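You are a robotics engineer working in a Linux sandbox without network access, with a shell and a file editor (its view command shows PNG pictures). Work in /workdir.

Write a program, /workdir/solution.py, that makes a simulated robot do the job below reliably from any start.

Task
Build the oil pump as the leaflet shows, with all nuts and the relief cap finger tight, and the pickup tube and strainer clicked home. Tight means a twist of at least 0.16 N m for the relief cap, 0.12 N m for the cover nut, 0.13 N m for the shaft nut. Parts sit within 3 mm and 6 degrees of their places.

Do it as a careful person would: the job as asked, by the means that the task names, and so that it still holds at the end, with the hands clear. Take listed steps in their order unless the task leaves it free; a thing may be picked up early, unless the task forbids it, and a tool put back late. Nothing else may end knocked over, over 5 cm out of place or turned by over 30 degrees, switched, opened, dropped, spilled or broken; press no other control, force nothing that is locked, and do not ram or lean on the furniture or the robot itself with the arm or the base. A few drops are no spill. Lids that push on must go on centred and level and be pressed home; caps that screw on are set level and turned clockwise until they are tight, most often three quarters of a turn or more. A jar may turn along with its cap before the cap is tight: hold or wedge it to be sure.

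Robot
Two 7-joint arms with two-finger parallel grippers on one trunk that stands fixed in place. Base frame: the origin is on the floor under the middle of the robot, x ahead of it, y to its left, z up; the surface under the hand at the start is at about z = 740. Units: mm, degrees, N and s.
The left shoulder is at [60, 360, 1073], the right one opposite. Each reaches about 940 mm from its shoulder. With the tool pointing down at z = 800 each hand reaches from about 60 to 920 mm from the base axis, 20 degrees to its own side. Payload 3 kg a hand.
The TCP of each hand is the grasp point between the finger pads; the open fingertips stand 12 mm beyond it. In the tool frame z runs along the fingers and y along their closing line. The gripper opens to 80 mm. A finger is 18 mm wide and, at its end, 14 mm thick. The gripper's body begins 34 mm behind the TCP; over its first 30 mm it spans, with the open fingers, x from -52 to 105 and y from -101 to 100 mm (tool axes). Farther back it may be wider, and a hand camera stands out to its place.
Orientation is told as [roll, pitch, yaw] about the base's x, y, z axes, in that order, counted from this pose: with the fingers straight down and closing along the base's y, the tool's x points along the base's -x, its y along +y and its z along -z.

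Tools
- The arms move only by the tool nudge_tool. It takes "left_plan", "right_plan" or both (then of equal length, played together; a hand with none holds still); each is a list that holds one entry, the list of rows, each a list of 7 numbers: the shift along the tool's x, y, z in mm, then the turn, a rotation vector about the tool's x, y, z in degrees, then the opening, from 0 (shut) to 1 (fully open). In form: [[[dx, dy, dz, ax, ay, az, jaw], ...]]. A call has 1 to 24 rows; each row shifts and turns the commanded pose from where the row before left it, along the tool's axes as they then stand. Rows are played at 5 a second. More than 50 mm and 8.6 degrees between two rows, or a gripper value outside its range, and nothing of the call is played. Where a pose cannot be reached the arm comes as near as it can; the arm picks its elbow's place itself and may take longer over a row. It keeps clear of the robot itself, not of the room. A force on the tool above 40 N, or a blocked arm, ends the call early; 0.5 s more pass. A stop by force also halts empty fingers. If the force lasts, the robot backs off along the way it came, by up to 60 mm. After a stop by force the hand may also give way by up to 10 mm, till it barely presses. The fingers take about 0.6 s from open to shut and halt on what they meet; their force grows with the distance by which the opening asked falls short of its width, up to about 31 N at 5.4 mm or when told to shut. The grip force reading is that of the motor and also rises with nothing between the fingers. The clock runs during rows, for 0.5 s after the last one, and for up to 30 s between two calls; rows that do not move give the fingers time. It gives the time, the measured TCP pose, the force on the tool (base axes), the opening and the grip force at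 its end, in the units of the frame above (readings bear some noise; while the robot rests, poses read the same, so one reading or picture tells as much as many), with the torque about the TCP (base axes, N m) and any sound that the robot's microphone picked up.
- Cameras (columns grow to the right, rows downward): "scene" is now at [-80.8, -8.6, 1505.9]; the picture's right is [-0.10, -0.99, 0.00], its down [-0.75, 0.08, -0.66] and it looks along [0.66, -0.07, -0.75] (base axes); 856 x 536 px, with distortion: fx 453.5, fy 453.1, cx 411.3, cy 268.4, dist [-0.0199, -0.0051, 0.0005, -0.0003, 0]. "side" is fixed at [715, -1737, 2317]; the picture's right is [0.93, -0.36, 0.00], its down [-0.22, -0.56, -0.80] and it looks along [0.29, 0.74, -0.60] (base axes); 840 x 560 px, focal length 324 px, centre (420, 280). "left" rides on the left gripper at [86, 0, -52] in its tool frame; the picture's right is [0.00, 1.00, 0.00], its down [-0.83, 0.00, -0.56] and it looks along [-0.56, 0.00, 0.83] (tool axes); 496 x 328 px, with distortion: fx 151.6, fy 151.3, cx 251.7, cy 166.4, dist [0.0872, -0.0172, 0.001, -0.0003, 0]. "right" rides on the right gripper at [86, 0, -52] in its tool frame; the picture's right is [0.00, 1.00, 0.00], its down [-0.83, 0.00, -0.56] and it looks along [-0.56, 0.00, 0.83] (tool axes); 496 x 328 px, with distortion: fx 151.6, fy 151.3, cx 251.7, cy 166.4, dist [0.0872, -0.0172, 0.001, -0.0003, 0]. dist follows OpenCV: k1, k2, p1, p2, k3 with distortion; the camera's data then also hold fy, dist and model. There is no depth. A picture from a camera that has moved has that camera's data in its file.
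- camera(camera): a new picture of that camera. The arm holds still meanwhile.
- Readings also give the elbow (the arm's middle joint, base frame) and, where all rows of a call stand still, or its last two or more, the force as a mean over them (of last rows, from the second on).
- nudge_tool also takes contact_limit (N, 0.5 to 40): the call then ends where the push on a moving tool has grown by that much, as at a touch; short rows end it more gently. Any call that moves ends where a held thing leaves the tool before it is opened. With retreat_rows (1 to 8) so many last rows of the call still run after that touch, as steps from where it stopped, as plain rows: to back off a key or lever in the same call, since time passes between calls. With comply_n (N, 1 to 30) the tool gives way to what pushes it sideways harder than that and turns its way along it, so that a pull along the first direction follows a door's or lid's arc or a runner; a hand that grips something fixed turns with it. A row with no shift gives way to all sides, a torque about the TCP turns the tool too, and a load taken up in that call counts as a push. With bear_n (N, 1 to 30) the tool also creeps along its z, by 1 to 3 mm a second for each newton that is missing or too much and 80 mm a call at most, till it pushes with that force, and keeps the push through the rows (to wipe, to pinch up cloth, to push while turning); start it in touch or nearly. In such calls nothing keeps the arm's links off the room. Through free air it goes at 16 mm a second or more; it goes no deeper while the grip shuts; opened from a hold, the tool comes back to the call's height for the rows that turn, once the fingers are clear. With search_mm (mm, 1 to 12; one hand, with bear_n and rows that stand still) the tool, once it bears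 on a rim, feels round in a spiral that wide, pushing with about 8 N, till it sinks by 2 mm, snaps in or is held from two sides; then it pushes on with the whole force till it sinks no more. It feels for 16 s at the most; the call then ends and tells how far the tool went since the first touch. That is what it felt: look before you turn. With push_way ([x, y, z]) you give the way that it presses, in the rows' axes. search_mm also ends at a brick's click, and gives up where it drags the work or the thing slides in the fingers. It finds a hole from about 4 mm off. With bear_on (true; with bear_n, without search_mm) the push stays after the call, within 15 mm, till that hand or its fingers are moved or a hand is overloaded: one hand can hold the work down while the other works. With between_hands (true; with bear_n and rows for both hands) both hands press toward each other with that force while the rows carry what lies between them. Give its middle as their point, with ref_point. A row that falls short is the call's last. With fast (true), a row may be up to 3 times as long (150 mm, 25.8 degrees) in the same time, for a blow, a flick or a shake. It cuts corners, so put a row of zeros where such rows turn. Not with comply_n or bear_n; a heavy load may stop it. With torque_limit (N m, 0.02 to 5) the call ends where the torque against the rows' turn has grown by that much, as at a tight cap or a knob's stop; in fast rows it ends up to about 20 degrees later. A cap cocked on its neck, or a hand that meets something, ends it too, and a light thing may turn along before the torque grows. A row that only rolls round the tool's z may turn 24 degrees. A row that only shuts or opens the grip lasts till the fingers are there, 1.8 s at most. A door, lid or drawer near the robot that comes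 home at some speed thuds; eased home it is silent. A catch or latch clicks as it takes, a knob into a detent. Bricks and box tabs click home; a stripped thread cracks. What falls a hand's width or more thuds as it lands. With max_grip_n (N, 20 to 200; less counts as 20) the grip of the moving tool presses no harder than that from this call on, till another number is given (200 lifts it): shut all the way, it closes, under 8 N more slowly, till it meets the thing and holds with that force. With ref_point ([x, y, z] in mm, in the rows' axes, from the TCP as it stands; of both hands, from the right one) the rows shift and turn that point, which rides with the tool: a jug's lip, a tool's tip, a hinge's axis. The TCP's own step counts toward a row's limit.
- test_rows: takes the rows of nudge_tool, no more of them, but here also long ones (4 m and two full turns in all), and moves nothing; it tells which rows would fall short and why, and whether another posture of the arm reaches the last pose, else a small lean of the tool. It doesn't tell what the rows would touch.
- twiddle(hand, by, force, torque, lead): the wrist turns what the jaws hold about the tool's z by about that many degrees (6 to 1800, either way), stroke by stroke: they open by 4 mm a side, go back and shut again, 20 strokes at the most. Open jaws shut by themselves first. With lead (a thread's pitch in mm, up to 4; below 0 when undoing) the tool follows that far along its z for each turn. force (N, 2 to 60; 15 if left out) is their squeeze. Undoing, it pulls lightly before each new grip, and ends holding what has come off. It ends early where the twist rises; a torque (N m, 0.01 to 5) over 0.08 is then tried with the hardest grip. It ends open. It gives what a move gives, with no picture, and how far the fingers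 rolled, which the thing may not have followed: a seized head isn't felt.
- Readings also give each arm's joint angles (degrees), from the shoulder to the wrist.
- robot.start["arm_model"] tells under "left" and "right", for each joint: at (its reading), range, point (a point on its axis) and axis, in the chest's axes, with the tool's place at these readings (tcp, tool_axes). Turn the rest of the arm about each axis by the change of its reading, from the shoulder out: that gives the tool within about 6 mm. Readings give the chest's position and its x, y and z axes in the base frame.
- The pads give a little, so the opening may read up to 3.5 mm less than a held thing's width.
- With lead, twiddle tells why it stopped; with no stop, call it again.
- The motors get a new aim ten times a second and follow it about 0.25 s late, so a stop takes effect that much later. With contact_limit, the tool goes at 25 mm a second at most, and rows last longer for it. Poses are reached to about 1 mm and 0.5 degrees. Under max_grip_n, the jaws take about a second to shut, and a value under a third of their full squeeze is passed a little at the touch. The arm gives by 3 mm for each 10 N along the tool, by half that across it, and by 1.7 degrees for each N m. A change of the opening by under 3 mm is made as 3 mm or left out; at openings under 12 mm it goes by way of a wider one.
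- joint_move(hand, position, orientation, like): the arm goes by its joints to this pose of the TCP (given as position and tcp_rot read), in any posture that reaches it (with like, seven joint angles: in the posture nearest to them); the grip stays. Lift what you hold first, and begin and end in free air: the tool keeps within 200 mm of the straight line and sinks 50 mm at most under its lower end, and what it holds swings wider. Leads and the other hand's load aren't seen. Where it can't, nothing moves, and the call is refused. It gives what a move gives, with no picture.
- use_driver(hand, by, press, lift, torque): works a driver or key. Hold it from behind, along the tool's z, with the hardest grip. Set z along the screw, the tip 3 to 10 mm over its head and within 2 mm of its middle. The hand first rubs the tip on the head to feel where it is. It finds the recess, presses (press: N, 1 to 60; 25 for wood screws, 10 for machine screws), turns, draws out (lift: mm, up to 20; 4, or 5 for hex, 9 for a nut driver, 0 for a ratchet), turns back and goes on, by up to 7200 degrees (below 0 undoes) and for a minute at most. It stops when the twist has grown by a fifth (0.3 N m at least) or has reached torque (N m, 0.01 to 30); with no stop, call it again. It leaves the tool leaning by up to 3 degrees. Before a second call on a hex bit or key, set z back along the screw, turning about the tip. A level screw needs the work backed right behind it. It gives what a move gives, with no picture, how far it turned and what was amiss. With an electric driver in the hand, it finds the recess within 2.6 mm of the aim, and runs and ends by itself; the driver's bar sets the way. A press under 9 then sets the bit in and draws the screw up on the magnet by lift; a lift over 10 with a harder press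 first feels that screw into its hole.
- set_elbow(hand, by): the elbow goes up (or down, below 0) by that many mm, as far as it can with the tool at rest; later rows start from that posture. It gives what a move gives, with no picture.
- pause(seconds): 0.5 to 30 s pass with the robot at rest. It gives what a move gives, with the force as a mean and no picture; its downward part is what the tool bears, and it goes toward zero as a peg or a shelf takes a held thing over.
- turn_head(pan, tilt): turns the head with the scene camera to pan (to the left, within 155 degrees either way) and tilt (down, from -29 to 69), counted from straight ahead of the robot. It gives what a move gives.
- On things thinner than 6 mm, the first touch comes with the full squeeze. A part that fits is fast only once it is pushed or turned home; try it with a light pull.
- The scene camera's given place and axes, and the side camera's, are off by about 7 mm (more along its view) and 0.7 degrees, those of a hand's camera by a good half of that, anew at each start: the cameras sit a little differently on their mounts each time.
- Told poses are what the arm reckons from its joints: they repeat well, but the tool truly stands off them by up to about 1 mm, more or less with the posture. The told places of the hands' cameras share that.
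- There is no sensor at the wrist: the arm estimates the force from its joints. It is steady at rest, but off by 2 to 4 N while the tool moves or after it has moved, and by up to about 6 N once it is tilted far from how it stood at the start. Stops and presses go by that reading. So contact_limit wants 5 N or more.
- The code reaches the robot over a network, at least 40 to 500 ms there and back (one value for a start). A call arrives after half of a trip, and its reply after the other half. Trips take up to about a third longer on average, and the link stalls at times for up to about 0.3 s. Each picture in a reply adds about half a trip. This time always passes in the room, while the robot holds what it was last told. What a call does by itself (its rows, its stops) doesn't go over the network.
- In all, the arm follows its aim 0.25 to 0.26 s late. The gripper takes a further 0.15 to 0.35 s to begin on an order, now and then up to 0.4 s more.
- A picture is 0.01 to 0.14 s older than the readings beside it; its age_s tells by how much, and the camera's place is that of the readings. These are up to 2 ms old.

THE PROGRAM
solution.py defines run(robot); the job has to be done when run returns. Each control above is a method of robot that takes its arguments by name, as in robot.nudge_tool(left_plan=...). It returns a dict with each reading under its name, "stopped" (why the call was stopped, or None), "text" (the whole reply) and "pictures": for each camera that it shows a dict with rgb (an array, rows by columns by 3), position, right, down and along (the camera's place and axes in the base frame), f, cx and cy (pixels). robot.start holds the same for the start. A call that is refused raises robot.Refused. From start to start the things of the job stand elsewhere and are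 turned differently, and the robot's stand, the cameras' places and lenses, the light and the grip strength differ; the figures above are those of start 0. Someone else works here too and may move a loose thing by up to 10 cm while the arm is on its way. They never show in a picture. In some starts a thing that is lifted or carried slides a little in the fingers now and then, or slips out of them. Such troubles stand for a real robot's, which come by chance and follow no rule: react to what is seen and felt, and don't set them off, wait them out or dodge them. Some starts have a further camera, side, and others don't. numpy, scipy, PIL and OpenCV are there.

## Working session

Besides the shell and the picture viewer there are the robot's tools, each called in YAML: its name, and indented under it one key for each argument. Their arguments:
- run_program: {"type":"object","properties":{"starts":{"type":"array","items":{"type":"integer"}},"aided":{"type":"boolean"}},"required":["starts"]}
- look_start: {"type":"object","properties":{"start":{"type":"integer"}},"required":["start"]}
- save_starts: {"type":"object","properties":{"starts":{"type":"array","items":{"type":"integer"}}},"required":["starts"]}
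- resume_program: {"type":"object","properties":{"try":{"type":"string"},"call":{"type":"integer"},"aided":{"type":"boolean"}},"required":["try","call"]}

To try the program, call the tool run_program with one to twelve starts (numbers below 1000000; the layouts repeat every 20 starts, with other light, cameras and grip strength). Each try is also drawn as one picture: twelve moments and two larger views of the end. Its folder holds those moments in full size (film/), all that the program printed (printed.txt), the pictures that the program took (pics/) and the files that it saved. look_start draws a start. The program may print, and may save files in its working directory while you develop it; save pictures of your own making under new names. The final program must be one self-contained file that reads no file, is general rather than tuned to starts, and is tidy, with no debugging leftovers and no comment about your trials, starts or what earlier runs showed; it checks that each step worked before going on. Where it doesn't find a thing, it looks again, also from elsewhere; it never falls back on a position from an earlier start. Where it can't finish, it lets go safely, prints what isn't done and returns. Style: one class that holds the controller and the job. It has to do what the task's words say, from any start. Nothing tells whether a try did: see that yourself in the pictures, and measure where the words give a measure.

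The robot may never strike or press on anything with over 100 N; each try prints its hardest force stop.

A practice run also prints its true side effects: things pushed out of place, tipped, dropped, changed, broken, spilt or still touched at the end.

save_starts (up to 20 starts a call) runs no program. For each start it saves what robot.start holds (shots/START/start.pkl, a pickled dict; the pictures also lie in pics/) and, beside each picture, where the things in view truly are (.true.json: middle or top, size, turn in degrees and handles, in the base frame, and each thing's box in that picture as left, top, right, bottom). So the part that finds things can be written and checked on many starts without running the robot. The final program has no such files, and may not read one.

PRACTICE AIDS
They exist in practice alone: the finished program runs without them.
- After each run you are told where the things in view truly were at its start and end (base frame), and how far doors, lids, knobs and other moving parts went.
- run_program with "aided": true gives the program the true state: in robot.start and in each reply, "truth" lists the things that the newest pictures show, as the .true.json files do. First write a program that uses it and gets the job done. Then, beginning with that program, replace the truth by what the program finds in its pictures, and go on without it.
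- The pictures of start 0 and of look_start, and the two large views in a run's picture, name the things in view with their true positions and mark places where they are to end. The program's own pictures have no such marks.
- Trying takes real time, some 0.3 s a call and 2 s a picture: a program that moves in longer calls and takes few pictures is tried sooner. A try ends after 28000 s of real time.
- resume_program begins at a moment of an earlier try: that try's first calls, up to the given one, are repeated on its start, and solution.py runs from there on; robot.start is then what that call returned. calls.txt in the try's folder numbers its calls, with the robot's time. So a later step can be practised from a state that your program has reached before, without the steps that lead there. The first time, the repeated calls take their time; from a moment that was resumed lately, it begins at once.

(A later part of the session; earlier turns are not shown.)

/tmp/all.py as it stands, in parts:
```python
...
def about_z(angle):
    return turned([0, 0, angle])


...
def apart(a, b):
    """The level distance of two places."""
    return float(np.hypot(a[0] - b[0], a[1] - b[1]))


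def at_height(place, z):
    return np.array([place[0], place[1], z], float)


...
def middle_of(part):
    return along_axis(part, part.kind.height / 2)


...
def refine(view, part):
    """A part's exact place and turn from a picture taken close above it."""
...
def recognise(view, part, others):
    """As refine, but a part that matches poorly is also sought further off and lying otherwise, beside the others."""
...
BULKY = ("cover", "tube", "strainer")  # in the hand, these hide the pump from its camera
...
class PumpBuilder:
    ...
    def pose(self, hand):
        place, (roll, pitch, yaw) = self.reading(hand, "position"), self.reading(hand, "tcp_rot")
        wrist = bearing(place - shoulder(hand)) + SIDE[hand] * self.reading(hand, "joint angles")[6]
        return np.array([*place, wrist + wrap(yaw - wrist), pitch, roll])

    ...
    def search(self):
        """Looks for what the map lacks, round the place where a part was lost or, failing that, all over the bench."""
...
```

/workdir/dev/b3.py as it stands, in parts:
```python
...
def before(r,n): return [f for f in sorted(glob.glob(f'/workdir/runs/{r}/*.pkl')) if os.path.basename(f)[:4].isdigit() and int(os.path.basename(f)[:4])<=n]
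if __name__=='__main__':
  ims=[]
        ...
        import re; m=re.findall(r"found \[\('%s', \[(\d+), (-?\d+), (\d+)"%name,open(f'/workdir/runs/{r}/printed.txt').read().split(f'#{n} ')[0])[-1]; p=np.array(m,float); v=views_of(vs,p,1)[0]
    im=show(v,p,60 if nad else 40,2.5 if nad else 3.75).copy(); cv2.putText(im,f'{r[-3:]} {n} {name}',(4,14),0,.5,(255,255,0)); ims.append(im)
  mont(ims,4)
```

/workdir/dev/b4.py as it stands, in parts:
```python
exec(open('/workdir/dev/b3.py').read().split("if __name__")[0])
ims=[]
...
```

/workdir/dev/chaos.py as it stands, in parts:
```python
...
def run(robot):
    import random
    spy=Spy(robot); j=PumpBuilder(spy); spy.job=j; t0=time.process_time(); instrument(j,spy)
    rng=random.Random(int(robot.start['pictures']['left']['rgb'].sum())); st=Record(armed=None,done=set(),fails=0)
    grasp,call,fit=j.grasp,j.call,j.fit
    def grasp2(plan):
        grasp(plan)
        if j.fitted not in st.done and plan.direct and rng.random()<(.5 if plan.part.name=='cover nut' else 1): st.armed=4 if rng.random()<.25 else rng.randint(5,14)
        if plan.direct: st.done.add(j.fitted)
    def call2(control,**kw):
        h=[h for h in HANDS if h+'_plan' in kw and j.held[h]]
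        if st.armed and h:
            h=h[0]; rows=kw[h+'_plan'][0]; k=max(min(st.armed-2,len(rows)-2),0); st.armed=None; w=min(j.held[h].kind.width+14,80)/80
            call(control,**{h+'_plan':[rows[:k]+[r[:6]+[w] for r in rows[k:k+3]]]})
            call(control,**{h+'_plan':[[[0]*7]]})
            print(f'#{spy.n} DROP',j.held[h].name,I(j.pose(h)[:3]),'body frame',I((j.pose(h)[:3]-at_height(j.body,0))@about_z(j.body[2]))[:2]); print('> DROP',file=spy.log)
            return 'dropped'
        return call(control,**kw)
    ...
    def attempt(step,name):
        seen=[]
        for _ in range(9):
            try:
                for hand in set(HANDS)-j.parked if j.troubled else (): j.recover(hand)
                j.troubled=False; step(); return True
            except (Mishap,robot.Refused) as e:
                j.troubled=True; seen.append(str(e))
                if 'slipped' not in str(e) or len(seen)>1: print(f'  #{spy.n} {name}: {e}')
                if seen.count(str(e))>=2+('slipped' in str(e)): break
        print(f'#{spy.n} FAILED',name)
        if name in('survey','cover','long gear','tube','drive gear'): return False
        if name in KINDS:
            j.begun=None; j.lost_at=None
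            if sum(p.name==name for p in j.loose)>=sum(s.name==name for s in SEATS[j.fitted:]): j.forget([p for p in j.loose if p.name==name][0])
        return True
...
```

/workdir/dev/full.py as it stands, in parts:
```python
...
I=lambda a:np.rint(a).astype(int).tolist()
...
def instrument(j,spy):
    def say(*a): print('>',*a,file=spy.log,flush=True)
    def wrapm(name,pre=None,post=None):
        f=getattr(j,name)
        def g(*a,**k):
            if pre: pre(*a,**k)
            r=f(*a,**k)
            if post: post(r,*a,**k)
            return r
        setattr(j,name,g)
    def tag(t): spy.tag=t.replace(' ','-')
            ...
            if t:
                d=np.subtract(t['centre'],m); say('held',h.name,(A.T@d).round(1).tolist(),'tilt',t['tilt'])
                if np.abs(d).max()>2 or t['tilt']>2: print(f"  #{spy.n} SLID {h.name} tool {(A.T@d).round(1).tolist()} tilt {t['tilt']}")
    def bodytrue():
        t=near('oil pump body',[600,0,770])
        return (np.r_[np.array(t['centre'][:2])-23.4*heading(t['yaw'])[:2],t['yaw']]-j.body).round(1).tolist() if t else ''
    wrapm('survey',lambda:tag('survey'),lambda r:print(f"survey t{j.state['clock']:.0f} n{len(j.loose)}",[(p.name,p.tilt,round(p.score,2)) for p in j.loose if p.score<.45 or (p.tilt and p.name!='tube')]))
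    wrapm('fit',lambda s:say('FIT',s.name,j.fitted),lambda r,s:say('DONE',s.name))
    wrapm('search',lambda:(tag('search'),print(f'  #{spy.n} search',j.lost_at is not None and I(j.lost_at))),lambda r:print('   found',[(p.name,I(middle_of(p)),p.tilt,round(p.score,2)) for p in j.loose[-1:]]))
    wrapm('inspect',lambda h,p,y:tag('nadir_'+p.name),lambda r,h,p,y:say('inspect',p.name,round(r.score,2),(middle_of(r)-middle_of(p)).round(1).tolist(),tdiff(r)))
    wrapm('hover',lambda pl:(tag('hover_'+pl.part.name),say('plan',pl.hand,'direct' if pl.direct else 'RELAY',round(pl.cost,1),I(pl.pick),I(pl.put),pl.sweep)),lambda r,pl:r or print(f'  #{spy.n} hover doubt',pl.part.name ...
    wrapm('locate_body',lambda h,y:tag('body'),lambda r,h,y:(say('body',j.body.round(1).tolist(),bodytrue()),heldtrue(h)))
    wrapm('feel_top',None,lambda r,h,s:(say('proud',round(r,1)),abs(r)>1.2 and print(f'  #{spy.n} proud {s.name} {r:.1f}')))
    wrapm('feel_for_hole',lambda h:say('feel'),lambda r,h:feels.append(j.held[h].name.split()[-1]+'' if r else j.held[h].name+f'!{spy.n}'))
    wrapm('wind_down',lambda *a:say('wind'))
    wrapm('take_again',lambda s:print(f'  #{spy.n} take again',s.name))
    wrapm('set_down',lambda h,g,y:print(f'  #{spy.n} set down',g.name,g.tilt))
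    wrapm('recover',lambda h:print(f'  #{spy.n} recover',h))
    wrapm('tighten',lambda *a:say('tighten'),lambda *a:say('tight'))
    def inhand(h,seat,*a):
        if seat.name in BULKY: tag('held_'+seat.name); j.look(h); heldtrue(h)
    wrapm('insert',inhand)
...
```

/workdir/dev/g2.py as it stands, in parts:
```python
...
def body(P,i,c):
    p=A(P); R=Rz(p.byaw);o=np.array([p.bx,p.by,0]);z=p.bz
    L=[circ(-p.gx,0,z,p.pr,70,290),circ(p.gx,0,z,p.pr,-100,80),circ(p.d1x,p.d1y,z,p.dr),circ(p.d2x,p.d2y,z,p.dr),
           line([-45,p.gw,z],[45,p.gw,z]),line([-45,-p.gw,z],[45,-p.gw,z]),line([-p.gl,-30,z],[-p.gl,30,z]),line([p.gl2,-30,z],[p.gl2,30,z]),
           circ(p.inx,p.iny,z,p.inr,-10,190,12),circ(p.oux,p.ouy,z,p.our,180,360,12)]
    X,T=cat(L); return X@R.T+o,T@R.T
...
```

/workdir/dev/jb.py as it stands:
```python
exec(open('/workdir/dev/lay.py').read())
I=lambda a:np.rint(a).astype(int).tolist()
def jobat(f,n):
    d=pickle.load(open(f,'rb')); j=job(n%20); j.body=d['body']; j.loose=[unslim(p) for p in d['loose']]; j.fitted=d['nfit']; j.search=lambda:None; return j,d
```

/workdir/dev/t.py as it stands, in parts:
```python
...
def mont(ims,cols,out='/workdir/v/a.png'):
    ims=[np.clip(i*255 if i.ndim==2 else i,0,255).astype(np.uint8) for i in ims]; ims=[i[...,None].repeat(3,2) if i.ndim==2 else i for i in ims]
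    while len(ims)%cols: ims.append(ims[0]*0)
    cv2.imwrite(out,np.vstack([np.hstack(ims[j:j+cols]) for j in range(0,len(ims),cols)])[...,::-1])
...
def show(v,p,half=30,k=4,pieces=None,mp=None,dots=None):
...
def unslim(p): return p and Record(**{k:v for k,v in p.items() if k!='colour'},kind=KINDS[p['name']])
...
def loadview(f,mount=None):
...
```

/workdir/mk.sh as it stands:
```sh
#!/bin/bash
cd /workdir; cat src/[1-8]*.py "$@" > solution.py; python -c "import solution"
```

View /workdir/v/a.png

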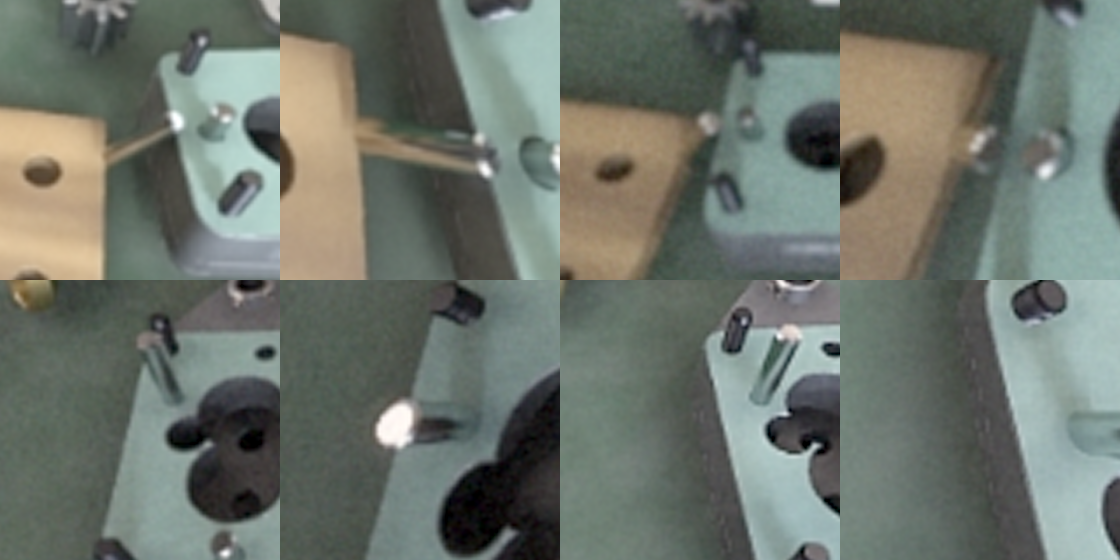

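```bash
cd /workdir; python - <<'E'
s=open('dev/chaos.py').read()
s=s.replace("k=max(min(st.armed-2,len(rows)-2),0)","k=max(min(st.armed-4,len(rows)-3),0)")
s=s.replace("st.armed=4 if rng.random()<.25 else rng.randint(5,14)","st.armed=4 if rng.random()<.3 else rng.randint(5,13)")
s=s.replace("if seen.count(str(e))>=2+('slipped' in str(e)): break","if seen.count(str(e))>=3-2*('not found' in str(e)): break")
s=s.replace("    import random\n","    import random,sys\n    sys.stdout=open('out.txt','w',buffering=1)\n")
s=s.replace("if j.fitted not in st.done and plan.direct and rng.random()<(.5 if plan.part.name=='cover nut' else 1)","if j.fitted not in st.done and plan.direct and rng.random()<(.5 if plan.part.name=='cover nut' else 1)")
s=s.replace("st.armed=None; w=","k=min(k,1) if j.held[h].name in BULKY else k; st.armed=None; w=")
s=s.replace("            return 'dropped'","            return 'dropped'")
open('dev/chaos.py','w').write(s)
s=open('dev/hook.py').read(); print('kind' in s)
s=open('dev/full.py').read()
s=s.replace("'direct' if pl.direct else 'RELAY'","'direct' if pl.direct else 'ROUGH' if pl.rough else 'RELAY'").replace("print(f'  #{spy.n} set down',g.name,g.tilt)","print(f'  #{spy.n} set down',g.name,g.tilt,'ROUGH'*(j.held[h].width==9))")
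s=s.replace("    wrapm('feel_top'","    wrapm('look_across',None,lambda r,h,y:say('across',I((j.pose(h)[:3]-at_height(j.body,0))@about_z(j.body[2])),r is not None))\n    wrapm('feel_top'")
s=s.replace("[(p.name,I(middle_of(p)),p.tilt,round(p.score,2)) for p in j.loose[-1:]]","[(p.name,I(middle_of(p)),p.tilt,round(float(p.score),2)) for p in j.loose if id(p) not in old]").replace("wrapm('search',lambda:(tag('search'),","old={}\n    wrapm('search',lambda:(old.update({id(p):p for p in j.loose}),tag('search'),")
open('dev/full.py','w').write(s)
E
./mk.sh dev/hook.py dev/full.py dev/chaos.py; cp -r src /tmp/src032
```

```text
True
```

run_program:
  starts: [161,163,165,167,170,172,174,177]
  aided: true

```text
start 161: the program ran to its end; ended at 2527 s after 1158 calls; force stops 3, the hardest at 40 N; side effects: none; picture: runs/032_start161/film.png
truly, at the start (base frame, mm): oil pump body middle [600.0, -132.0, 772.0], turned 2.0 degrees; dowel middle [530.0, 210.0, 765.0], turned -97.0 degrees; dowel middle [524.0, 161.0, 765.0], turned -97.0 degrees; long-shaft gear middle [668.0, 272.0, 790.0], turned -14.0 degrees; short-shaft gear middle [672.0, 62.0, 759.0], turned 82.0 degrees; relief plunger middle [700.0, 145.0, 753.0], turned -111.0 degrees; relief spring middle [497.0, -11.0, 758.0], turned 120.0 degrees; pump cover middle [645.0, -407.0, 752.0], turned -175.0 degrees; flanged bush middle [426.0, 211.0, 752.0], turned 115.0 degrees; flanged bush middle [748.0, -119.0, 752.0], turned 40.0 degrees; drive gear middle [427.0, -111.0, 750.0], turned -23.0 degrees; relief cap middle [427.0, 71.0, 755.0], turned -34.0 degrees; cover nut middle [553.0, -253.0, 745.0], turned -34.0 degrees; cover nut middle [524.0, -333.0, 745.0], turned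 11.0 degrees; cover nut middle [411.0, -205.0, 745.0], turned -146.0 degrees; cover nut middle [517.0, -380.0, 745.0], turned -75.0 degrees
truly, at the end (base frame, mm): oil pump body middle [599.0, -134.0, 772.0], turned 3.0 degrees; dowel middle [522.0, -137.0, 775.0], turned -110.0 degrees; long-shaft gear middle [558.0, -136.0, 795.0], turned -8.0 degrees; short-shaft gear middle [688.0, 64.0, 760.0], turned 75.0 degrees; pump cover middle [576.0, -135.0, 792.0], turned 3.0 degrees; flanged bush middle [594.0, -133.0, 799.0], turned 33.0 degrees; drive gear middle [558.0, -136.0, 822.0], turned -10.0 degrees; relief cap middle [673.0, -131.0, 796.0], turned 93.0 degrees; cover nut middle [521.0, -176.0, 796.0], turned -11.0 degrees; cover nut middle [517.0, -99.0, 796.0], turned 39.0 degrees; cover nut middle [631.0, -93.0, 796.0], turned -175.0 degrees; cover nut middle [635.0, -171.0, 796.0], turned -80.0 degrees; shaft nut middle [558.0, -136.0, 837.0], turned -118.0 degrees; pickup tube middle [714.0, 11.0, 759.0], turned -41.0 degrees; strainer middle [439.0, -500.0, 746.0], turned 7.0 degrees

start 163: the program ran to its end; ended at 2066 s after 1032 calls; force stops 0; side effects: none; picture: runs/032_start163/film.png
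truly, at the start (base frame, mm): oil pump body middle [565.0, -64.0, 772.0], turned -179.0 degrees; dowel middle [649.0, 303.0, 765.0], turned -87.0 degrees; dowel middle [652.0, 253.0, 765.0], turned -87.0 degrees; long-shaft gear middle [583.0, 68.0, 790.0], turned 115.0 degrees; short-shaft gear middle [493.0, 122.0, 773.0], turned -108.0 degrees; relief plunger middle [572.0, 135.0, 753.0], turned 139.0 degrees; relief spring middle [679.0, 30.0, 758.0], turned 111.0 degrees; pump cover middle [760.0, -169.0, 752.0], turned 99.0 degrees; flanged bush middle [526.0, 332.0, 752.0], turned -51.0 degrees; flanged bush middle [551.0, 398.0, 752.0], turned 34.0 degrees; drive gear middle [605.0, -192.0, 750.0], turned 54.0 degrees; relief cap middle [728.0, -13.0, 755.0], turned 107.0 degrees; cover nut middle [559.0, -315.0, 745.0], turned -145.0 degrees; cover nut middle [774.0, -291.0, 745.0], turned 150.0 degrees; cover nut middle [499.0, -276.0, 745.0], turned 41.0 degrees; cover nut middle [674.0, -281.0, 745.0], turned 138.0 degrees
truly, at the end (base frame, mm): oil pump body middle [563.0, -66.0, 772.0], turned -178.0 degrees; dowel middle [531.0, -57.0, 775.0], turned -33.0 degrees; long-shaft gear middle [603.0, -64.0, 795.0], turned 64.0 degrees; short-shaft gear middle [568.0, -65.0, 778.0], turned -42.0 degrees; pump cover middle [585.0, -65.0, 792.0], turned -178.0 degrees; flanged bush middle [568.0, -65.0, 799.0], turned -64.0 degrees; drive gear middle [603.0, -65.0, 822.0], turned 59.0 degrees; relief cap middle [489.0, -68.0, 796.0], turned -78.0 degrees; cover nut middle [641.0, -24.0, 796.0], turned -131.0 degrees; cover nut middle [644.0, -102.0, 796.0], turned 158.0 degrees; cover nut middle [527.0, -28.0, 796.0], turned -142.0 degrees; cover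 nut middle [530.0, -106.0, 796.0], turned 123.0 degrees; shaft nut middle [603.0, -64.0, 837.0], turned 14.0 degrees; pickup tube middle [571.0, -98.0, 832.0], turned -104.0 degrees; strainer middle [571.0, -98.0, 870.0], turned -18.0 degrees; turbine shaft middle [510.0, -850.0, 836.0], turned -90.0 degrees

start 165: the program ran to its end; ended at 2225 s after 1190 calls; force stops 2, the hardest at 40 N; side effects: none; picture: runs/032_start165/film.png
truly, at the start (base frame, mm): oil pump body middle [545.0, 28.0, 772.0], turned -170.0 degrees; dowel middle [631.0, 338.0, 765.0], turned -91.0 degrees; dowel middle [631.0, 288.0, 765.0], turned -91.0 degrees; long-shaft gear middle [494.0, 308.0, 790.0], turned 22.0 degrees; short-shaft gear middle [450.0, 189.0, 773.0], turned 57.0 degrees; relief plunger middle [697.0, 46.0, 753.0], turned 96.0 degrees; relief spring middle [412.0, -13.0, 758.0], turned -26.0 degrees; pump cover middle [737.0, -255.0, 752.0], turned -114.0 degrees; flanged bush middle [556.0, 145.0, 752.0], turned 86.0 degrees; flanged bush middle [536.0, 404.0, 752.0], turned 100.0 degrees; drive gear middle [728.0, -93.0, 750.0], turned 169.0 degrees; relief cap middle [513.0, -172.0, 755.0], turned -85.0 degrees; cover nut middle [589.0, -106.0, 745.0], turned 38.0 degrees; cover nut middle [541.0, -404.0, 745.0], turned -151.0 degrees; cover nut middle [612.0, -351.0, 745.0], turned 67.0 degrees; cover nut middle [470.0, -76.0, 745.0], turned -34.0 degrees
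truly, at the end (base frame, mm): oil pump body middle [543.0, 27.0, 772.0], turned -169.0 degrees; dowel middle [511.0, 30.0, 775.0], turned -90.0 degrees; dowel middle [618.0, 42.0, 775.0], turned -42.0 degrees; long-shaft gear middle [583.0, 35.0, 795.0], turned -60.0 degrees; short-shaft gear middle [548.0, 28.0, 778.0], turned 100.0 degrees; pump cover middle [565.0, 32.0, 792.0], turned -169.0 degrees; flanged bush middle [548.0, 28.0, 799.0], turned -62.0 degrees; drive gear middle [583.0, 35.0, 822.0], turned 126.0 degrees; relief cap middle [470.0, 13.0, 796.0], turned -128.0 degrees; cover nut middle [502.0, 59.0, 796.0], turned 50.0 degrees; cover nut middle [517.0, -18.0, 796.0], turned -165.0 degrees; cover nut middle [612.0, -123.0, 749.0], turned 138.0 degrees; cover nut middle [614.0, 81.0, 796.0], turned 0.0 degrees; shaft nut middle [583.0, 35.0, 837.0], turned -69.0 degrees; pickup tube middle [557.0, -4.0, 832.0], turned -128.0 degrees; strainer middle [557.0, -4.0, 870.0], turned 9.0 degrees

start 167: the program ran to its end; ended at 2272 s after 1130 calls; force stops 0; side effects: none; picture: runs/032_start167/film.png
truly, at the start (base frame, mm): oil pump body middle [492.0, -110.0, 772.0], turned -90.0 degrees; dowel middle [589.0, 225.0, 765.0], turned -82.0 degrees; dowel middle [596.0, 176.0, 765.0], turned -82.0 degrees; long-shaft gear middle [439.0, 102.0, 790.0], turned -157.0 degrees; short-shaft gear middle [336.0, -38.0, 773.0], turned -5.0 degrees; relief plunger middle [598.0, -224.0, 753.0], turned 159.0 degrees; relief spring middle [600.0, -296.0, 758.0], turned -106.0 degrees; pump cover middle [417.0, -332.0, 752.0], turned -78.0 degrees; flanged bush middle [365.0, 19.0, 752.0], turned 108.0 degrees; flanged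 bush middle [483.0, 25.0, 752.0], turned 149.0 degrees; drive gear middle [634.0, -114.0, 750.0], turned 161.0 degrees; relief cap middle [377.0, -126.0, 755.0], turned -142.0 degrees; cover nut middle [542.0, -306.0, 745.0], turned -144.0 degrees; cover nut middle [384.0, -190.0, 745.0], turned 83.0 degrees; cover nut middle [530.0, -601.0, 745.0], turned -110.0 degrees; cover nut middle [533.0, -438.0, 745.0], turned 103.0 degrees
truly, at the end (base frame, mm): oil pump body middle [492.0, -110.0, 772.0], turned -90.0 degrees; dowel middle [492.0, -33.0, 775.0], turned -50.0 degrees; dowel middle [482.0, -141.0, 775.0], turned 37.0 degrees; long-shaft gear middle [491.0, -69.0, 795.0], turned 119.0 degrees; short-shaft gear middle [491.0, -105.0, 778.0], turned 9.0 degrees; pump cover middle [492.0, -87.0, 792.0], turned -90.0 degrees; flanged bush middle [492.0, -105.0, 799.0], turned -42.0 degrees; drive gear middle [492.0, -70.0, 822.0], turned -67.0 degrees; relief cap middle [492.0, -184.0, 796.0], turned -111.0 degrees; cover nut middle [531.0, -144.0, 796.0], turned -152.0 degrees; cover nut middle [453.0, -30.0, 796.0], turned 74.0 degrees; cover nut middle [453.0, -144.0, 796.0], turned -117.0 degrees; cover nut middle [531.0, -30.0, 796.0], turned 64.0 degrees; shaft nut middle [491.0, -69.0, 837.0], turned 160.0 degrees; pickup tube middle [525.0, -102.0, 832.0], turned -94.0 degrees; strainer middle [525.0, -102.0, 870.0], turned -35.0 degrees

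start 170: the program ran to its end; ended at 2329 s after 1078 calls; force stops 0; side effects: none; picture: runs/032_start170/film.png
truly, at the start (base frame, mm): oil pump body middle [707.0, -81.0, 772.0], turned -128.0 degrees; dowel middle [609.0, 240.0, 765.0], turned -98.0 degrees; dowel middle [603.0, 190.0, 765.0], turned -98.0 degrees; long-shaft gear middle [468.0, 266.0, 790.0], turned -98.0 degrees; short-shaft gear middle [551.0, -53.0, 773.0], turned -85.0 degrees; relief plunger middle [777.0, 224.0, 753.0], turned -3.0 degrees; relief spring middle [461.0, -1.0, 758.0], turned 0.0 degrees; pump cover middle [634.0, -494.0, 752.0], turned 5.0 degrees; flanged bush middle [496.0, -46.0, 752.0], turned -82.0 degrees; flanged bush middle [455.0, 209.0, 752.0], turned -53.0 degrees; drive gear middle [649.0, -361.0, 750.0], turned 160.0 degrees; relief cap middle [477.0, -116.0, 755.0], turned 52.0 degrees; cover nut middle [562.0, -401.0, 745.0], turned 179.0 degrees; cover nut middle [451.0, -256.0, 745.0], turned 99.0 degrees; cover nut middle [520.0, -176.0, 745.0], turned -141.0 degrees; cover nut middle [683.0, -257.0, 745.0], turned 26.0 degrees
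truly, at the end (base frame, mm): oil pump body middle [706.0, -82.0, 772.0], turned -128.0 degrees; dowel middle [753.0, -21.0, 775.0], turned -101.0 degrees; dowel middle [680.0, -101.0, 775.0], turned -97.0 degrees; long-shaft gear middle [731.0, -50.0, 795.0], turned -132.0 degrees; short-shaft gear middle [709.0, -78.0, 778.0], turned 38.0 degrees; pump cover middle [720.0, -64.0, 792.0], turned -128.0 degrees; flanged bush middle [709.0, -78.0, 799.0], turned -25.0 degrees; drive gear middle [731.0, -51.0, 822.0], turned 44.0 degrees; relief cap middle [660.0, -140.0, 796.0], turned 32.0 degrees; cover nut middle [716.0, -133.0, 796.0], turned 116.0 degrees; cover nut middle [654.0, -85.0, 796.0], turned -149.0 degrees; cover nut middle [725.0, 5.0, 796.0], turned 41.0 degrees; shaft nut middle [731.0, -50.0, 837.0], turned -121.0 degrees; pickup tube middle [737.0, -96.0, 832.0], turned -75.0 degrees; strainer middle [737.0, -96.0, 870.0], turned 86.0 degrees; turbine shaft middle [510.0, -900.0, 836.0], turned -90.0 degrees

start 172: the program ran to its end; ended at 2137 s after 1111 calls; force stops 0; side effects: none; picture: runs/032_start172/film.png
truly, at the start (base frame, mm): oil pump body middle [510.0, -193.0, 772.0], turned -90.0 degrees; dowel middle [471.0, 114.0, 765.0], turned -99.0 degrees; dowel middle [464.0, 65.0, 765.0], turned -99.0 degrees; long-shaft gear middle [410.0, 208.0, 790.0], turned -101.0 degrees; short-shaft gear middle [613.0, -81.0, 773.0], turned -77.0 degrees; relief plunger middle [474.0, 180.0, 753.0], turned -46.0 degrees; relief spring middle [522.0, 210.0, 758.0], turned 150.0 degrees; pump cover middle [667.0, -257.0, 752.0], turned 91.0 degrees; flanged bush middle [378.0, 144.0, 752.0], turned -155.0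 degrees; flanged bush middle [636.0, 118.0, 752.0], turned 172.0 degrees; drive gear middle [653.0, -459.0, 750.0], turned -24.0 degrees; relief cap middle [401.0, -280.0, 755.0], turned -11.0 degrees; cover nut middle [416.0, -339.0, 745.0], turned -128.0 degrees; cover nut middle [386.0, -213.0, 745.0], turned -125.0 degrees; cover nut middle [572.0, -419.0, 745.0], turned 133.0 degrees; cover nut middle [572.0, -534.0, 745.0], turned -64.0 degrees
truly, at the end (base frame, mm): oil pump body middle [509.0, -194.0, 772.0], turned -90.0 degrees; dowel middle [645.0, -75.0, 761.0], turned -129.0 degrees; long-shaft gear middle [509.0, -153.0, 795.0], turned -105.0 degrees; short-shaft gear middle [509.0, -189.0, 778.0], turned -55.0 degrees; pump cover middle [510.0, -171.0, 792.0], turned -90.0 degrees; flanged bush middle [510.0, -189.0, 799.0], turned 175.0 degrees; drive gear middle [509.0, -154.0, 822.0], turned -104.0 degrees; relief cap middle [509.0, -268.0, 796.0], turned 70.0 degrees; cover nut middle [470.0, -228.0, 796.0], turned -176.0 degrees; cover nut middle [471.0, -114.0, 796.0], turned -166.0 degrees; cover nut middle [548.0, -228.0, 796.0], turned 148.0 degrees; cover nut middle [549.0, -114.0, 796.0], turned -57.0 degrees; shaft nut middle [509.0, -153.0, 837.0], turned 90.0 degrees; pickup tube middle [600.0, 261.0, 759.0], turned -136.0 degrees; strainer middle [459.0, -577.0, 746.0], turned -83.0 degrees; tray middle [680.0, 620.0, 757.0], turned -90.0 degrees

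start 174: the program ran to its end; ended at 2284 s after 1208 calls; force stops 1, the hardest at 40 N; side effects: none; picture: runs/032_start174/film.png
truly, at the start (base frame, mm): oil pump body middle [521.0, -60.0, 772.0], turned -87.0 degrees; dowel middle [585.0, 280.0, 765.0], turned -95.0 degrees; dowel middle [581.0, 230.0, 765.0], turned -95.0 degrees; long-shaft gear middle [663.0, -33.0, 790.0], turned -74.0 degrees; short-shaft gear middle [732.0, -76.0, 773.0], turned -118.0 degrees; relief plunger middle [609.0, -250.0, 753.0], turned 174.0 degrees; relief spring middle [571.0, -192.0, 758.0], turned 177.0 degrees; pump cover middle [711.0, -440.0, 752.0], turned -175.0 degrees; flanged bush middle [469.0, 204.0, 752.0], turned -39.0 degrees; flanged bush middle [777.0, 164.0, 752.0], turned -170.0 degrees; drive gear middle [679.0, -284.0, 750.0], turned 119.0 degrees; relief cap middle [617.0, -171.0, 755.0], turned -99.0 degrees; cover nut middle [499.0, -367.0, 745.0], turned 82.0 degrees; cover nut middle [475.0, -251.0, 745.0], turned 150.0 degrees; cover nut middle [522.0, -412.0, 745.0], turned 65.0 degrees; cover nut middle [413.0, -207.0, 745.0], turned -141.0 degrees
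truly, at the end (base frame, mm): oil pump body middle [521.0, -61.0, 772.0], turned -87.0 degrees; dowel middle [575.0, 120.0, 762.0], turned -72.0 degrees; pump cover middle [519.0, -38.0, 792.0], turned -87.0 degrees; flanged bush middle [520.0, -56.0, 799.0], turned 127.0 degrees; drive gear middle [518.0, -20.0, 822.0], turned 15.0 degrees; relief cap middle [524.0, -135.0, 796.0], turned -47.0 degrees; cover nut middle [561.0, -93.0, 796.0], turned 98.0 degrees; cover nut middle [483.0, -97.0, 796.0], turned -168.0 degrees; cover nut middle [555.0, 21.0, 796.0], turned 71.0 degrees; cover nut middle [478.0, 17.0, 796.0], turned -157.0 degrees; shaft nut middle [518.0, -20.0, 837.0], turned -96.0 degrees; pickup tube middle [552.0, -51.0, 832.0], turned -75.0 degrees; strainer middle [552.0, -51.0, 870.0], turned 23.0 degrees; turbine shaft middle [460.0, -900.0, 836.0], turned -90.0 degrees; shaft stand middle [460.0, -900.0, 750.0], turned -90.0 degrees

start 177: the program ran to its end; ended at 612 s after 346 calls; force stops 0; side effects: none; picture: runs/032_start177/film.png
truly, at the start (base frame, mm): oil pump body middle [510.0, -21.0, 772.0], turned 71.0 degrees; dowel middle [688.0, 305.0, 765.0], turned -90.0 degrees; dowel middle [688.0, 255.0, 765.0], turned -90.0 degrees; long-shaft gear middle [672.0, 6.0, 790.0], turned 137.0 degrees; short-shaft gear middle [855.0, 188.0, 773.0], turned 107.0 degrees; relief plunger middle [484.0, 122.0, 753.0], turned 98.0 degrees; relief spring middle [803.0, -42.0, 758.0], turned -36.0 degrees; pump cover middle [763.0, -374.0, 752.0], turned -7.0 degrees; flanged bush middle [561.0, 168.0, 752.0], turned 46.0 degrees; flanged bush middle [812.0, 369.0, 752.0], turned -175.0 degrees; drive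 gear middle [678.0, -95.0, 750.0], turned 167.0 degrees; relief cap middle [561.0, 283.0, 755.0], turned -154.0 degrees; cover nut middle [580.0, -283.0, 745.0], turned -44.0 degrees; cover nut middle [598.0, -346.0, 745.0], turned 62.0 degrees; cover nut middle [711.0, -168.0, 745.0], turned 72.0 degrees; cover nut middle [507.0, -492.0, 745.0], turned -110.0 degrees
truly, at the end (base frame, mm): oil pump body middle [510.0, -21.0, 772.0], turned 71.0 degrees; dowel middle [528.0, 5.0, 775.0], turned -90.0 degrees; dowel middle [485.0, -95.0, 775.0], turned -88.0 degrees; long-shaft gear middle [601.0, 39.0, 772.0], turned 112.0 degrees; short-shaft gear middle [508.0, -26.0, 778.0], turned 27.0 degrees; relief plunger middle [484.0, 122.0, 753.0], turned 98.0 degrees; relief spring middle [803.0, -42.0, 758.0], turned -36.0 degrees; pump cover middle [763.0, -374.0, 752.0], turned -7.0 degrees; flanged bush middle [561.0, 168.0, 752.0], turned 46.0 degrees; flanged bush middle [812.0, 369.0, 752.0], turned -175.0 degrees; drive gear middle [678.0, -95.0, 750.0], turned 167.0 degrees; relief cap middle [561.0, 283.0, 755.0], turned -154.0 degrees; cover nut middle [580.0, -283.0, 745.0], turned -44.0 degrees; cover nut middle [598.0, -346.0, 745.0], turned 62.0 degrees; cover nut middle [711.0, -168.0, 745.0], turned 72.0 degrees; cover nut middle [507.0, -492.0, 745.0], turned -110.0 degrees
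```

```bash
cd /workdir; cat > dev/c1.py <<'E'
import glob,re,sys,collections
tot=collections.Counter()
for r in sorted(glob.glob(f'/workdir/runs/{sys.argv[1]}_*')):
    s=open(r+'/out.txt').read(); ch=re.split(r'(?m)^(?=#\d+ DROP)',s); o=[]
    for c in ch[1:]:
        m=re.match(r'#(\d+) DROP ([a-z ]+) \[',c); f=re.search(r"found \[(.*)\]",c); t=re.search(r"\('%s', \[.*?\], ([\d.]+)"%m.group(2),f.group(1)) if f else None
        bad='FAILED' in c; n=len(re.findall(r'(?m)^  #\d+ [a-z ]+: ',c)); tot['drops']+=1; tot['fail']+=bad; tot['tilt'+(t.group(1) if t else '?')]+=1
        if bad or n or not t or t.group(1)!='0': o.append(f"{m.group(1)}:{m.group(2).replace(' ','-')}/{t.group(1) if t else '?'}"+'R'*c.count('ROUGH')+'s'*c.count('set down')+'!'*n+' FAIL'*bad)
    print(r[-3:],len(ch)-1,' | '.join(o),'PRE-FAIL'*('FAILED' in ch[0]),'TB'*('Traceback' in s))
print(dict(tot))
E
python dev/c1.py 032
cat > dev/c2.py <<'E'
import glob,re,sys,numpy as np
for b in sys.argv[1:]:
    E={'gasket':[],'cover':[]}; feels=0; fits=0; ac=0; fall=0
    for r in sorted(glob.glob(f'/workdir/runs/{b}_*')):
        fit=0; n=0; cams=0
        for l in open(r+'/log.txt'):
            if l.startswith('> FIT'): fit=int(l.split()[-1])
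            if l.startswith('> DONE'): fits+=1
            if l.startswith('> feel'): feels+=1
            if l.startswith('> across'): ac+=1; cams=0
            if 'camera' in l and 'body' in l: cams+=1
            if l.startswith('> body') and fit not in (7,16,17):
                m=re.findall(r'\[.*?\]',l); fall+=cams>(0 if ac else 1); cams=0
                if len(m)>1: e=np.array(eval(m[1])); e[2]=(e[2]+180)%360-180; E['cover' if fit>7 else 'gasket'].append(e)
    print(b,'fits',fits,'feels',feels,'across',ac,'fallbacks',fall,*[(k,len(v),np.std(v,0).round(2).tolist(),np.abs(v).max(0).round(1).tolist()) for k,v in E.items()])
E
python dev/c2.py 030 032
```

```text
161 14 184:dowel/0!!! FAIL | 257:long-gear/0!! | 297:plunger/0! | 1080:tube/77.1RRss!!! FAIL  
163 16 809:drive-gear/0! | 947:tube/77.1  
165 16 179:long-gear/103s | 230:plunger/90s | 280:spring/90s | 687:cover-nut/110s!!!! FAIL | 1110:tube/77.1  
167 14 184:long-gear/?s! | 222:plunger/90ss! | 435:bush/80ss | 510:bush/0ss! | 1051:tube/77.1  
170 15 146:short-gear/0ss! | 992:tube/77.1  
172 13 81:dowel/90sss! | 179:dowel/?! FAIL | 423:bush/0!! FAIL | 1000:shaft-nut/0!!! FAIL  
174 15 92:dowel/0!!!!! FAIL | 465:relief-cap/0! | 1125:tube/77.1!  
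177 4 183:long-gear/103Rss!!!!! FAIL  
{'drops': 107, 'fail': 8, 'tilt0': 91, 'tilt77.1': 6, 'tilt103': 2, 'tilt90': 4, 'tilt110': 1, 'tilt?': 2, 'tilt80': 1}
030 fits 184 feels 41 across 0 fallbacks 10 ('gasket', 76, [0.97, 0.96, 0.27], [2.0, 2.3, 0.5]) ('cover', 80, [1.03, 0.99, 0.35], [2.6, 2.2, 1.0])
032 fits 120 feels 35 across 104 fallbacks 5 ('gasket', 49, [0.43, 0.76, 0.3], [1.1, 1.8, 0.9]) ('cover', 55, [0.87, 0.98, 0.32], [2.1, 1.8, 0.7])
```

```bash
cd /workdir; sh() { awk -v a=$2 -v b=$3 '/^ *#/{n=substr($1,2)+0} n>=a&&n<=b' runs/032_start$1/out.txt | grep -v recover | cut -c1-150; echo; }; sh 161 70 300; sh 161 1075 1200; sh 165 685 800; sh 172 175 240;  sh 172 420 520; sh 172 998 1111; sh 174 90 220; sh 177 180 346
```

```text
  #71 search [671, 62, 759]
   found [('short gear', [671, 62, 759], 113, 0.57)]
  #80 search [932, -494, 748]
   found [('spring', [497, -10, 758], 0, 0.62)]
survey t268 n19 [('short gear', 113, 0.57)]
#147 DROP dowel [522, 160, 906] body frame [-43, 294]
  #147 search [522, 160, 906]
   found [('dowel', [521, 161, 765], 0, 0.75)]
#184 DROP dowel [547, -29, 906] body frame [-24, 106]
  #184 search [547, -29, 906]
   found [('dowel', [542, 60, 775], 0, 0.66)]
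  #209 proud dowel 1.7
  #223 short gear: it is no longer where it was seen
  #224 search [671, 62, 759]
   found [('short gear', [671, 62, 759], 113, 0.57)]
  #236 short gear: it is no longer where it was seen
  #237 search [671, 62, 759]
   found [('short gear', [671, 62, 759], 113, 0.58)]
  #248 short gear: it is no longer where it was seen
#248 FAILED short gear
#257 DROP long gear [661, 242, 888] body frame [100, 371]
  #258 search [661, 242, 888]
   found [('long gear', [662, 274, 790], 0, 0.57)]
  #284 plunger: the left arm did not arrive: stopped in row 7 (left hand): the force on the tool passed its limit at 40 N (the readings are from after
  #286 plunger: the left arm did not arrive: stopped in row 2 (left hand): the force on the tool passed its limit at 40 N (the readings are from after
#297 DROP plunger [596, -28, 857] body frame [25, 105]
  #297 plunger: it slipped out of the fingers
  #298 search [596, -28, 857]
   found [('plunger', [614, 6, 753], 0, 0.75)]

#1080 DROP tube [697, 7, 874] body frame [128, 135]
  #1081 search [697, 7, 874]
   found [('tube', [734, -14, 759], 77.1, 0.72)]
  #1098 tube: the fingers met something on their way down
  #1099 search [735, -13, 759]
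   found [('tube', [735, -14, 759], 77.1, 0.74)]
  #1115 set down tube 77.1 ROUGH
  #1128 tube: the fingers met something on their way down
  #1129 search [713, 8, 759]
   found [('tube', [713, 8, 759], 77.1, 0.75)]
  #1143 set down tube 77.1 ROUGH
  #1155 tube: the fingers met something on their way down
#1155 FAILED tube
Not fitted: tube, strainer
end t2527 cpu238 calls1158

#687 DROP cover nut [592, -101, 826] body frame [-3, 134]
  #688 search [592, -101, 826]
   found [('cover nut', [381, -614, 751], 110, 0.47)]
  #758 cover nut: the fingers did not close on it
  #759 search [588, -107, 746]
   found [('cover nut', [588, -107, 746], 0, 0.62)]
  #776 cover nut: the fingers did not close on it
  #777 search [591, -106, 746]
   found [('cover nut', [591, -106, 746], 0, 0.65)]
  #792 hover doubt cover nut
  #796 hover doubt cover nut
  #799 cover nut: the fingers did not close on it
#799 FAILED cover nut

#179 DROP dowel [632, -99, 902] body frame [-70, 122]
  #179 dowel: it slipped out of the fingers
#179 FAILED dowel
#187 DROP short gear [610, -128, 858] body frame [-41, 100]
  #188 search [610, -128, 858]
   found [('short gear', [615, -82, 773], 0, 0.53)]
#222 DROP long gear [422, 173, 889] body frame [-342, -91]
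  #223 search [422, 173, 889]
   found [('long gear', [412, 209, 790], 0, 0.6)]

#423 DROP bush [464, -51, 858] body frame [-118, -46]
  #424 search [464, -51, 858]
   found [('bush', [449, -17, 766], 0, 0.77)]
  #445 bush: it slipped out of the fingers
  #446 search [510, -153, 887]
   found []
  #517 bush: it slipped out of the fingers
#517 FAILED bush
  #518 search False
   found [('bush', [640, 122, 752], 0, 0.83)]

#1000 DROP shaft nut [386, -645, 838] body frame [476, -122]
  #1001 search [386, -645, 838]
   found [('shaft nut', [368, -674, 746], 0, 0.83)]
  #1083 tube: it is no longer where it was seen
  #1084 search [600, 261, 759]
   found [('tube', [600, 262, 759], 77.1, 0.72)]
  #1096 tube: it is no longer where it was seen
  #1097 search [600, 262, 759]
   found [('tube', [600, 262, 759], 77.1, 0.72)]
  #1109 tube: it is no longer where it was seen
#1109 FAILED tube
Not fitted: tube, strainer
end t2137 cpu165 calls1111

#92 DROP dowel [566, 103, 906] body frame [-137, 54]
  #92 search [566, 103, 906]
   found [('dowel', [499, -397, 761], 0, 0.77)]
  #169 dowel: it is no longer where it was seen
  #170 search [499, -397, 761]
   found [('dowel', [906, -442, 745], 90, 0.45)]

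#183 DROP long gear [610, -38, 859] body frame [41, -100]
  #184 search [610, -38, 859]
   found [('long gear', [593, -50, 756], 103, 0.51)]
  #199 hover doubt long gear
  #203 hover doubt long gear
  #205 set down long gear 103 ROUGH
  #211 long gear: it is no longer where it was seen
  #212 search [630, 40, 756]
   found [('long gear', [655, 54, 756], 103, 0.53)]
  #225 hover doubt long gear
  #229 hover doubt long gear
  #231 set down long gear 31 
  #239 hover doubt long gear
  #243 hover doubt long gear
  #246 long gear: the fingers did not close on it
  #247 search [620, 36, 787]
   found [('long gear', [442, -231, 787], 31, 0.45)]
  #258 long gear: it is no longer where it was seen
  #259 search [442, -231, 787]
   found [('long gear', [628, 43, 790], 0, 0.35)]
  #320 hover doubt long gear
  #324 hover doubt long gear
  #327 long gear: the fingers did not close on it
  #328 search [630, 39, 790]
   found [('long gear', [614, 31, 787], 31, 0.37)]
  #343 long gear: the fingers did not close on it
#343 FAILED long gear
Not fitted: long gear, plunger, spring, relief cap, cover, bush, bush, cover nut, cover nut, cover nut, cover nut, drive gear, shaft nut, tube, strain
end t612 cpu139 calls346
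```

```bash
cd /workdir; cat > dev/b6.py <<'E'
exec(open('/workdir/dev/b3.py').read().split("if __name__")[0])
def case(r,n,name,half=90,k=1.65):
    f=[f for f in before(r,n) if 'nadir' in f][-1]; v=loadview(f); L=[unslim(q) for q in v.d['loose']]; p=min([q for q in L if q.name==name],key=lambda q:apart(middle_of(q),v.place))
    a=refine(v,p); b=recognise(loadview(f),p,[q for q in L if q is not p]); T=[t for t in v.d['truth'] if NM.get(t['name'],t['name'])==name]; t=min(T,key=lambda t:apart(t['centre'],middle_of(p))) if T else None
    print(r[-3:],n,name,'cam',I(v.place-middle_of(p)),'refine',round(a.score,2),'recog',b.tilt,round(b.score,2),I(middle_of(b)),round(b.yaw),'true',t and (t['centre'],t['tilt']))
    im=show(v,b,half,k).copy(); cv2.putText(im,f'{r[-3:]} {n} {name}',(4,14),0,.5,(255,255,0)); return im
if __name__=='__main__':
    mont([case('032_start'+r,n,nm) for r,n,nm in (('161',223,'short gear'),('172',1083,'tube'),('161',1098,'tube'),('165',758,'cover nut'),('172',445,'bush'),('174',169,'dowel'),('177',199,'long gear'),('177',211,'long gear'),('177',225,'long gear'),('177',239,'long gear'),('177',320,'long gear'),('161',1128,'tube'))],4)
E
python dev/b6.py
```

```text
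161 223 short gear cam [20, 0, 114] refine 0.43 recog 0 0.33 [660, 64, 773] 9 true ([672.0, 62.0, 759.0], 113)
172 1083 tube cam [-22, 2, 128] refine 0.25 recog 77.1 0.25 [600, 262, 759] 14 true None
161 1098 tube cam [12, -20, 125] refine 0.68 recog 77.1 0.68 [735, -13, 759] 132 true None
165 758 cover nut cam [8, -28, 81] refine 0.52 recog 0 0.52 [588, -107, 746] 7 true ([588.0, -106.0, 745.0], 0)
172 445 bush cam [0, -10, 83] refine 0.74 recog 0 0.74 [449, -17, 766] 0 true ([448.0, -18.0, 766.0], 0)
174 169 dowel cam [4, -8, 99] refine 0.0 recog 0 0.0 [495, -403, 761] 0 true ([517.0, 17.0, 775.0], 0)
177 199 long gear cam [15, 9, 118] refine 0.59 recog 103 0.59 [593, -50, 756] 216 true ([596.0, -48.0, 756.0], 104)
177 211 long gear cam [16, -7, 117] refine 0.11 recog 103 0.11 [631, 44, 756] -192 true ([656.0, 55.0, 756.0], 104)
177 225 long gear cam [-13, 10, 109] refine 0.57 recog 103 0.57 [655, 56, 756] 158 true ([656.0, 55.0, 756.0], 104)
177 239 long gear cam [-16, 1, 125] refine 0.51 recog 31 0.51 [621, 36, 787] 177 true ([601.0, 39.0, 772.0], 73)
177 320 long gear cam [-2, 15, 130] refine 0.35 recog 0 0.35 [629, 39, 790] 33 true ([601.0, 39.0, 772.0], 73)
161 1128 tube cam [21, 1, 125] refine 0.61 recog 77.1 0.61 [713, 8, 759] 181 true None
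```

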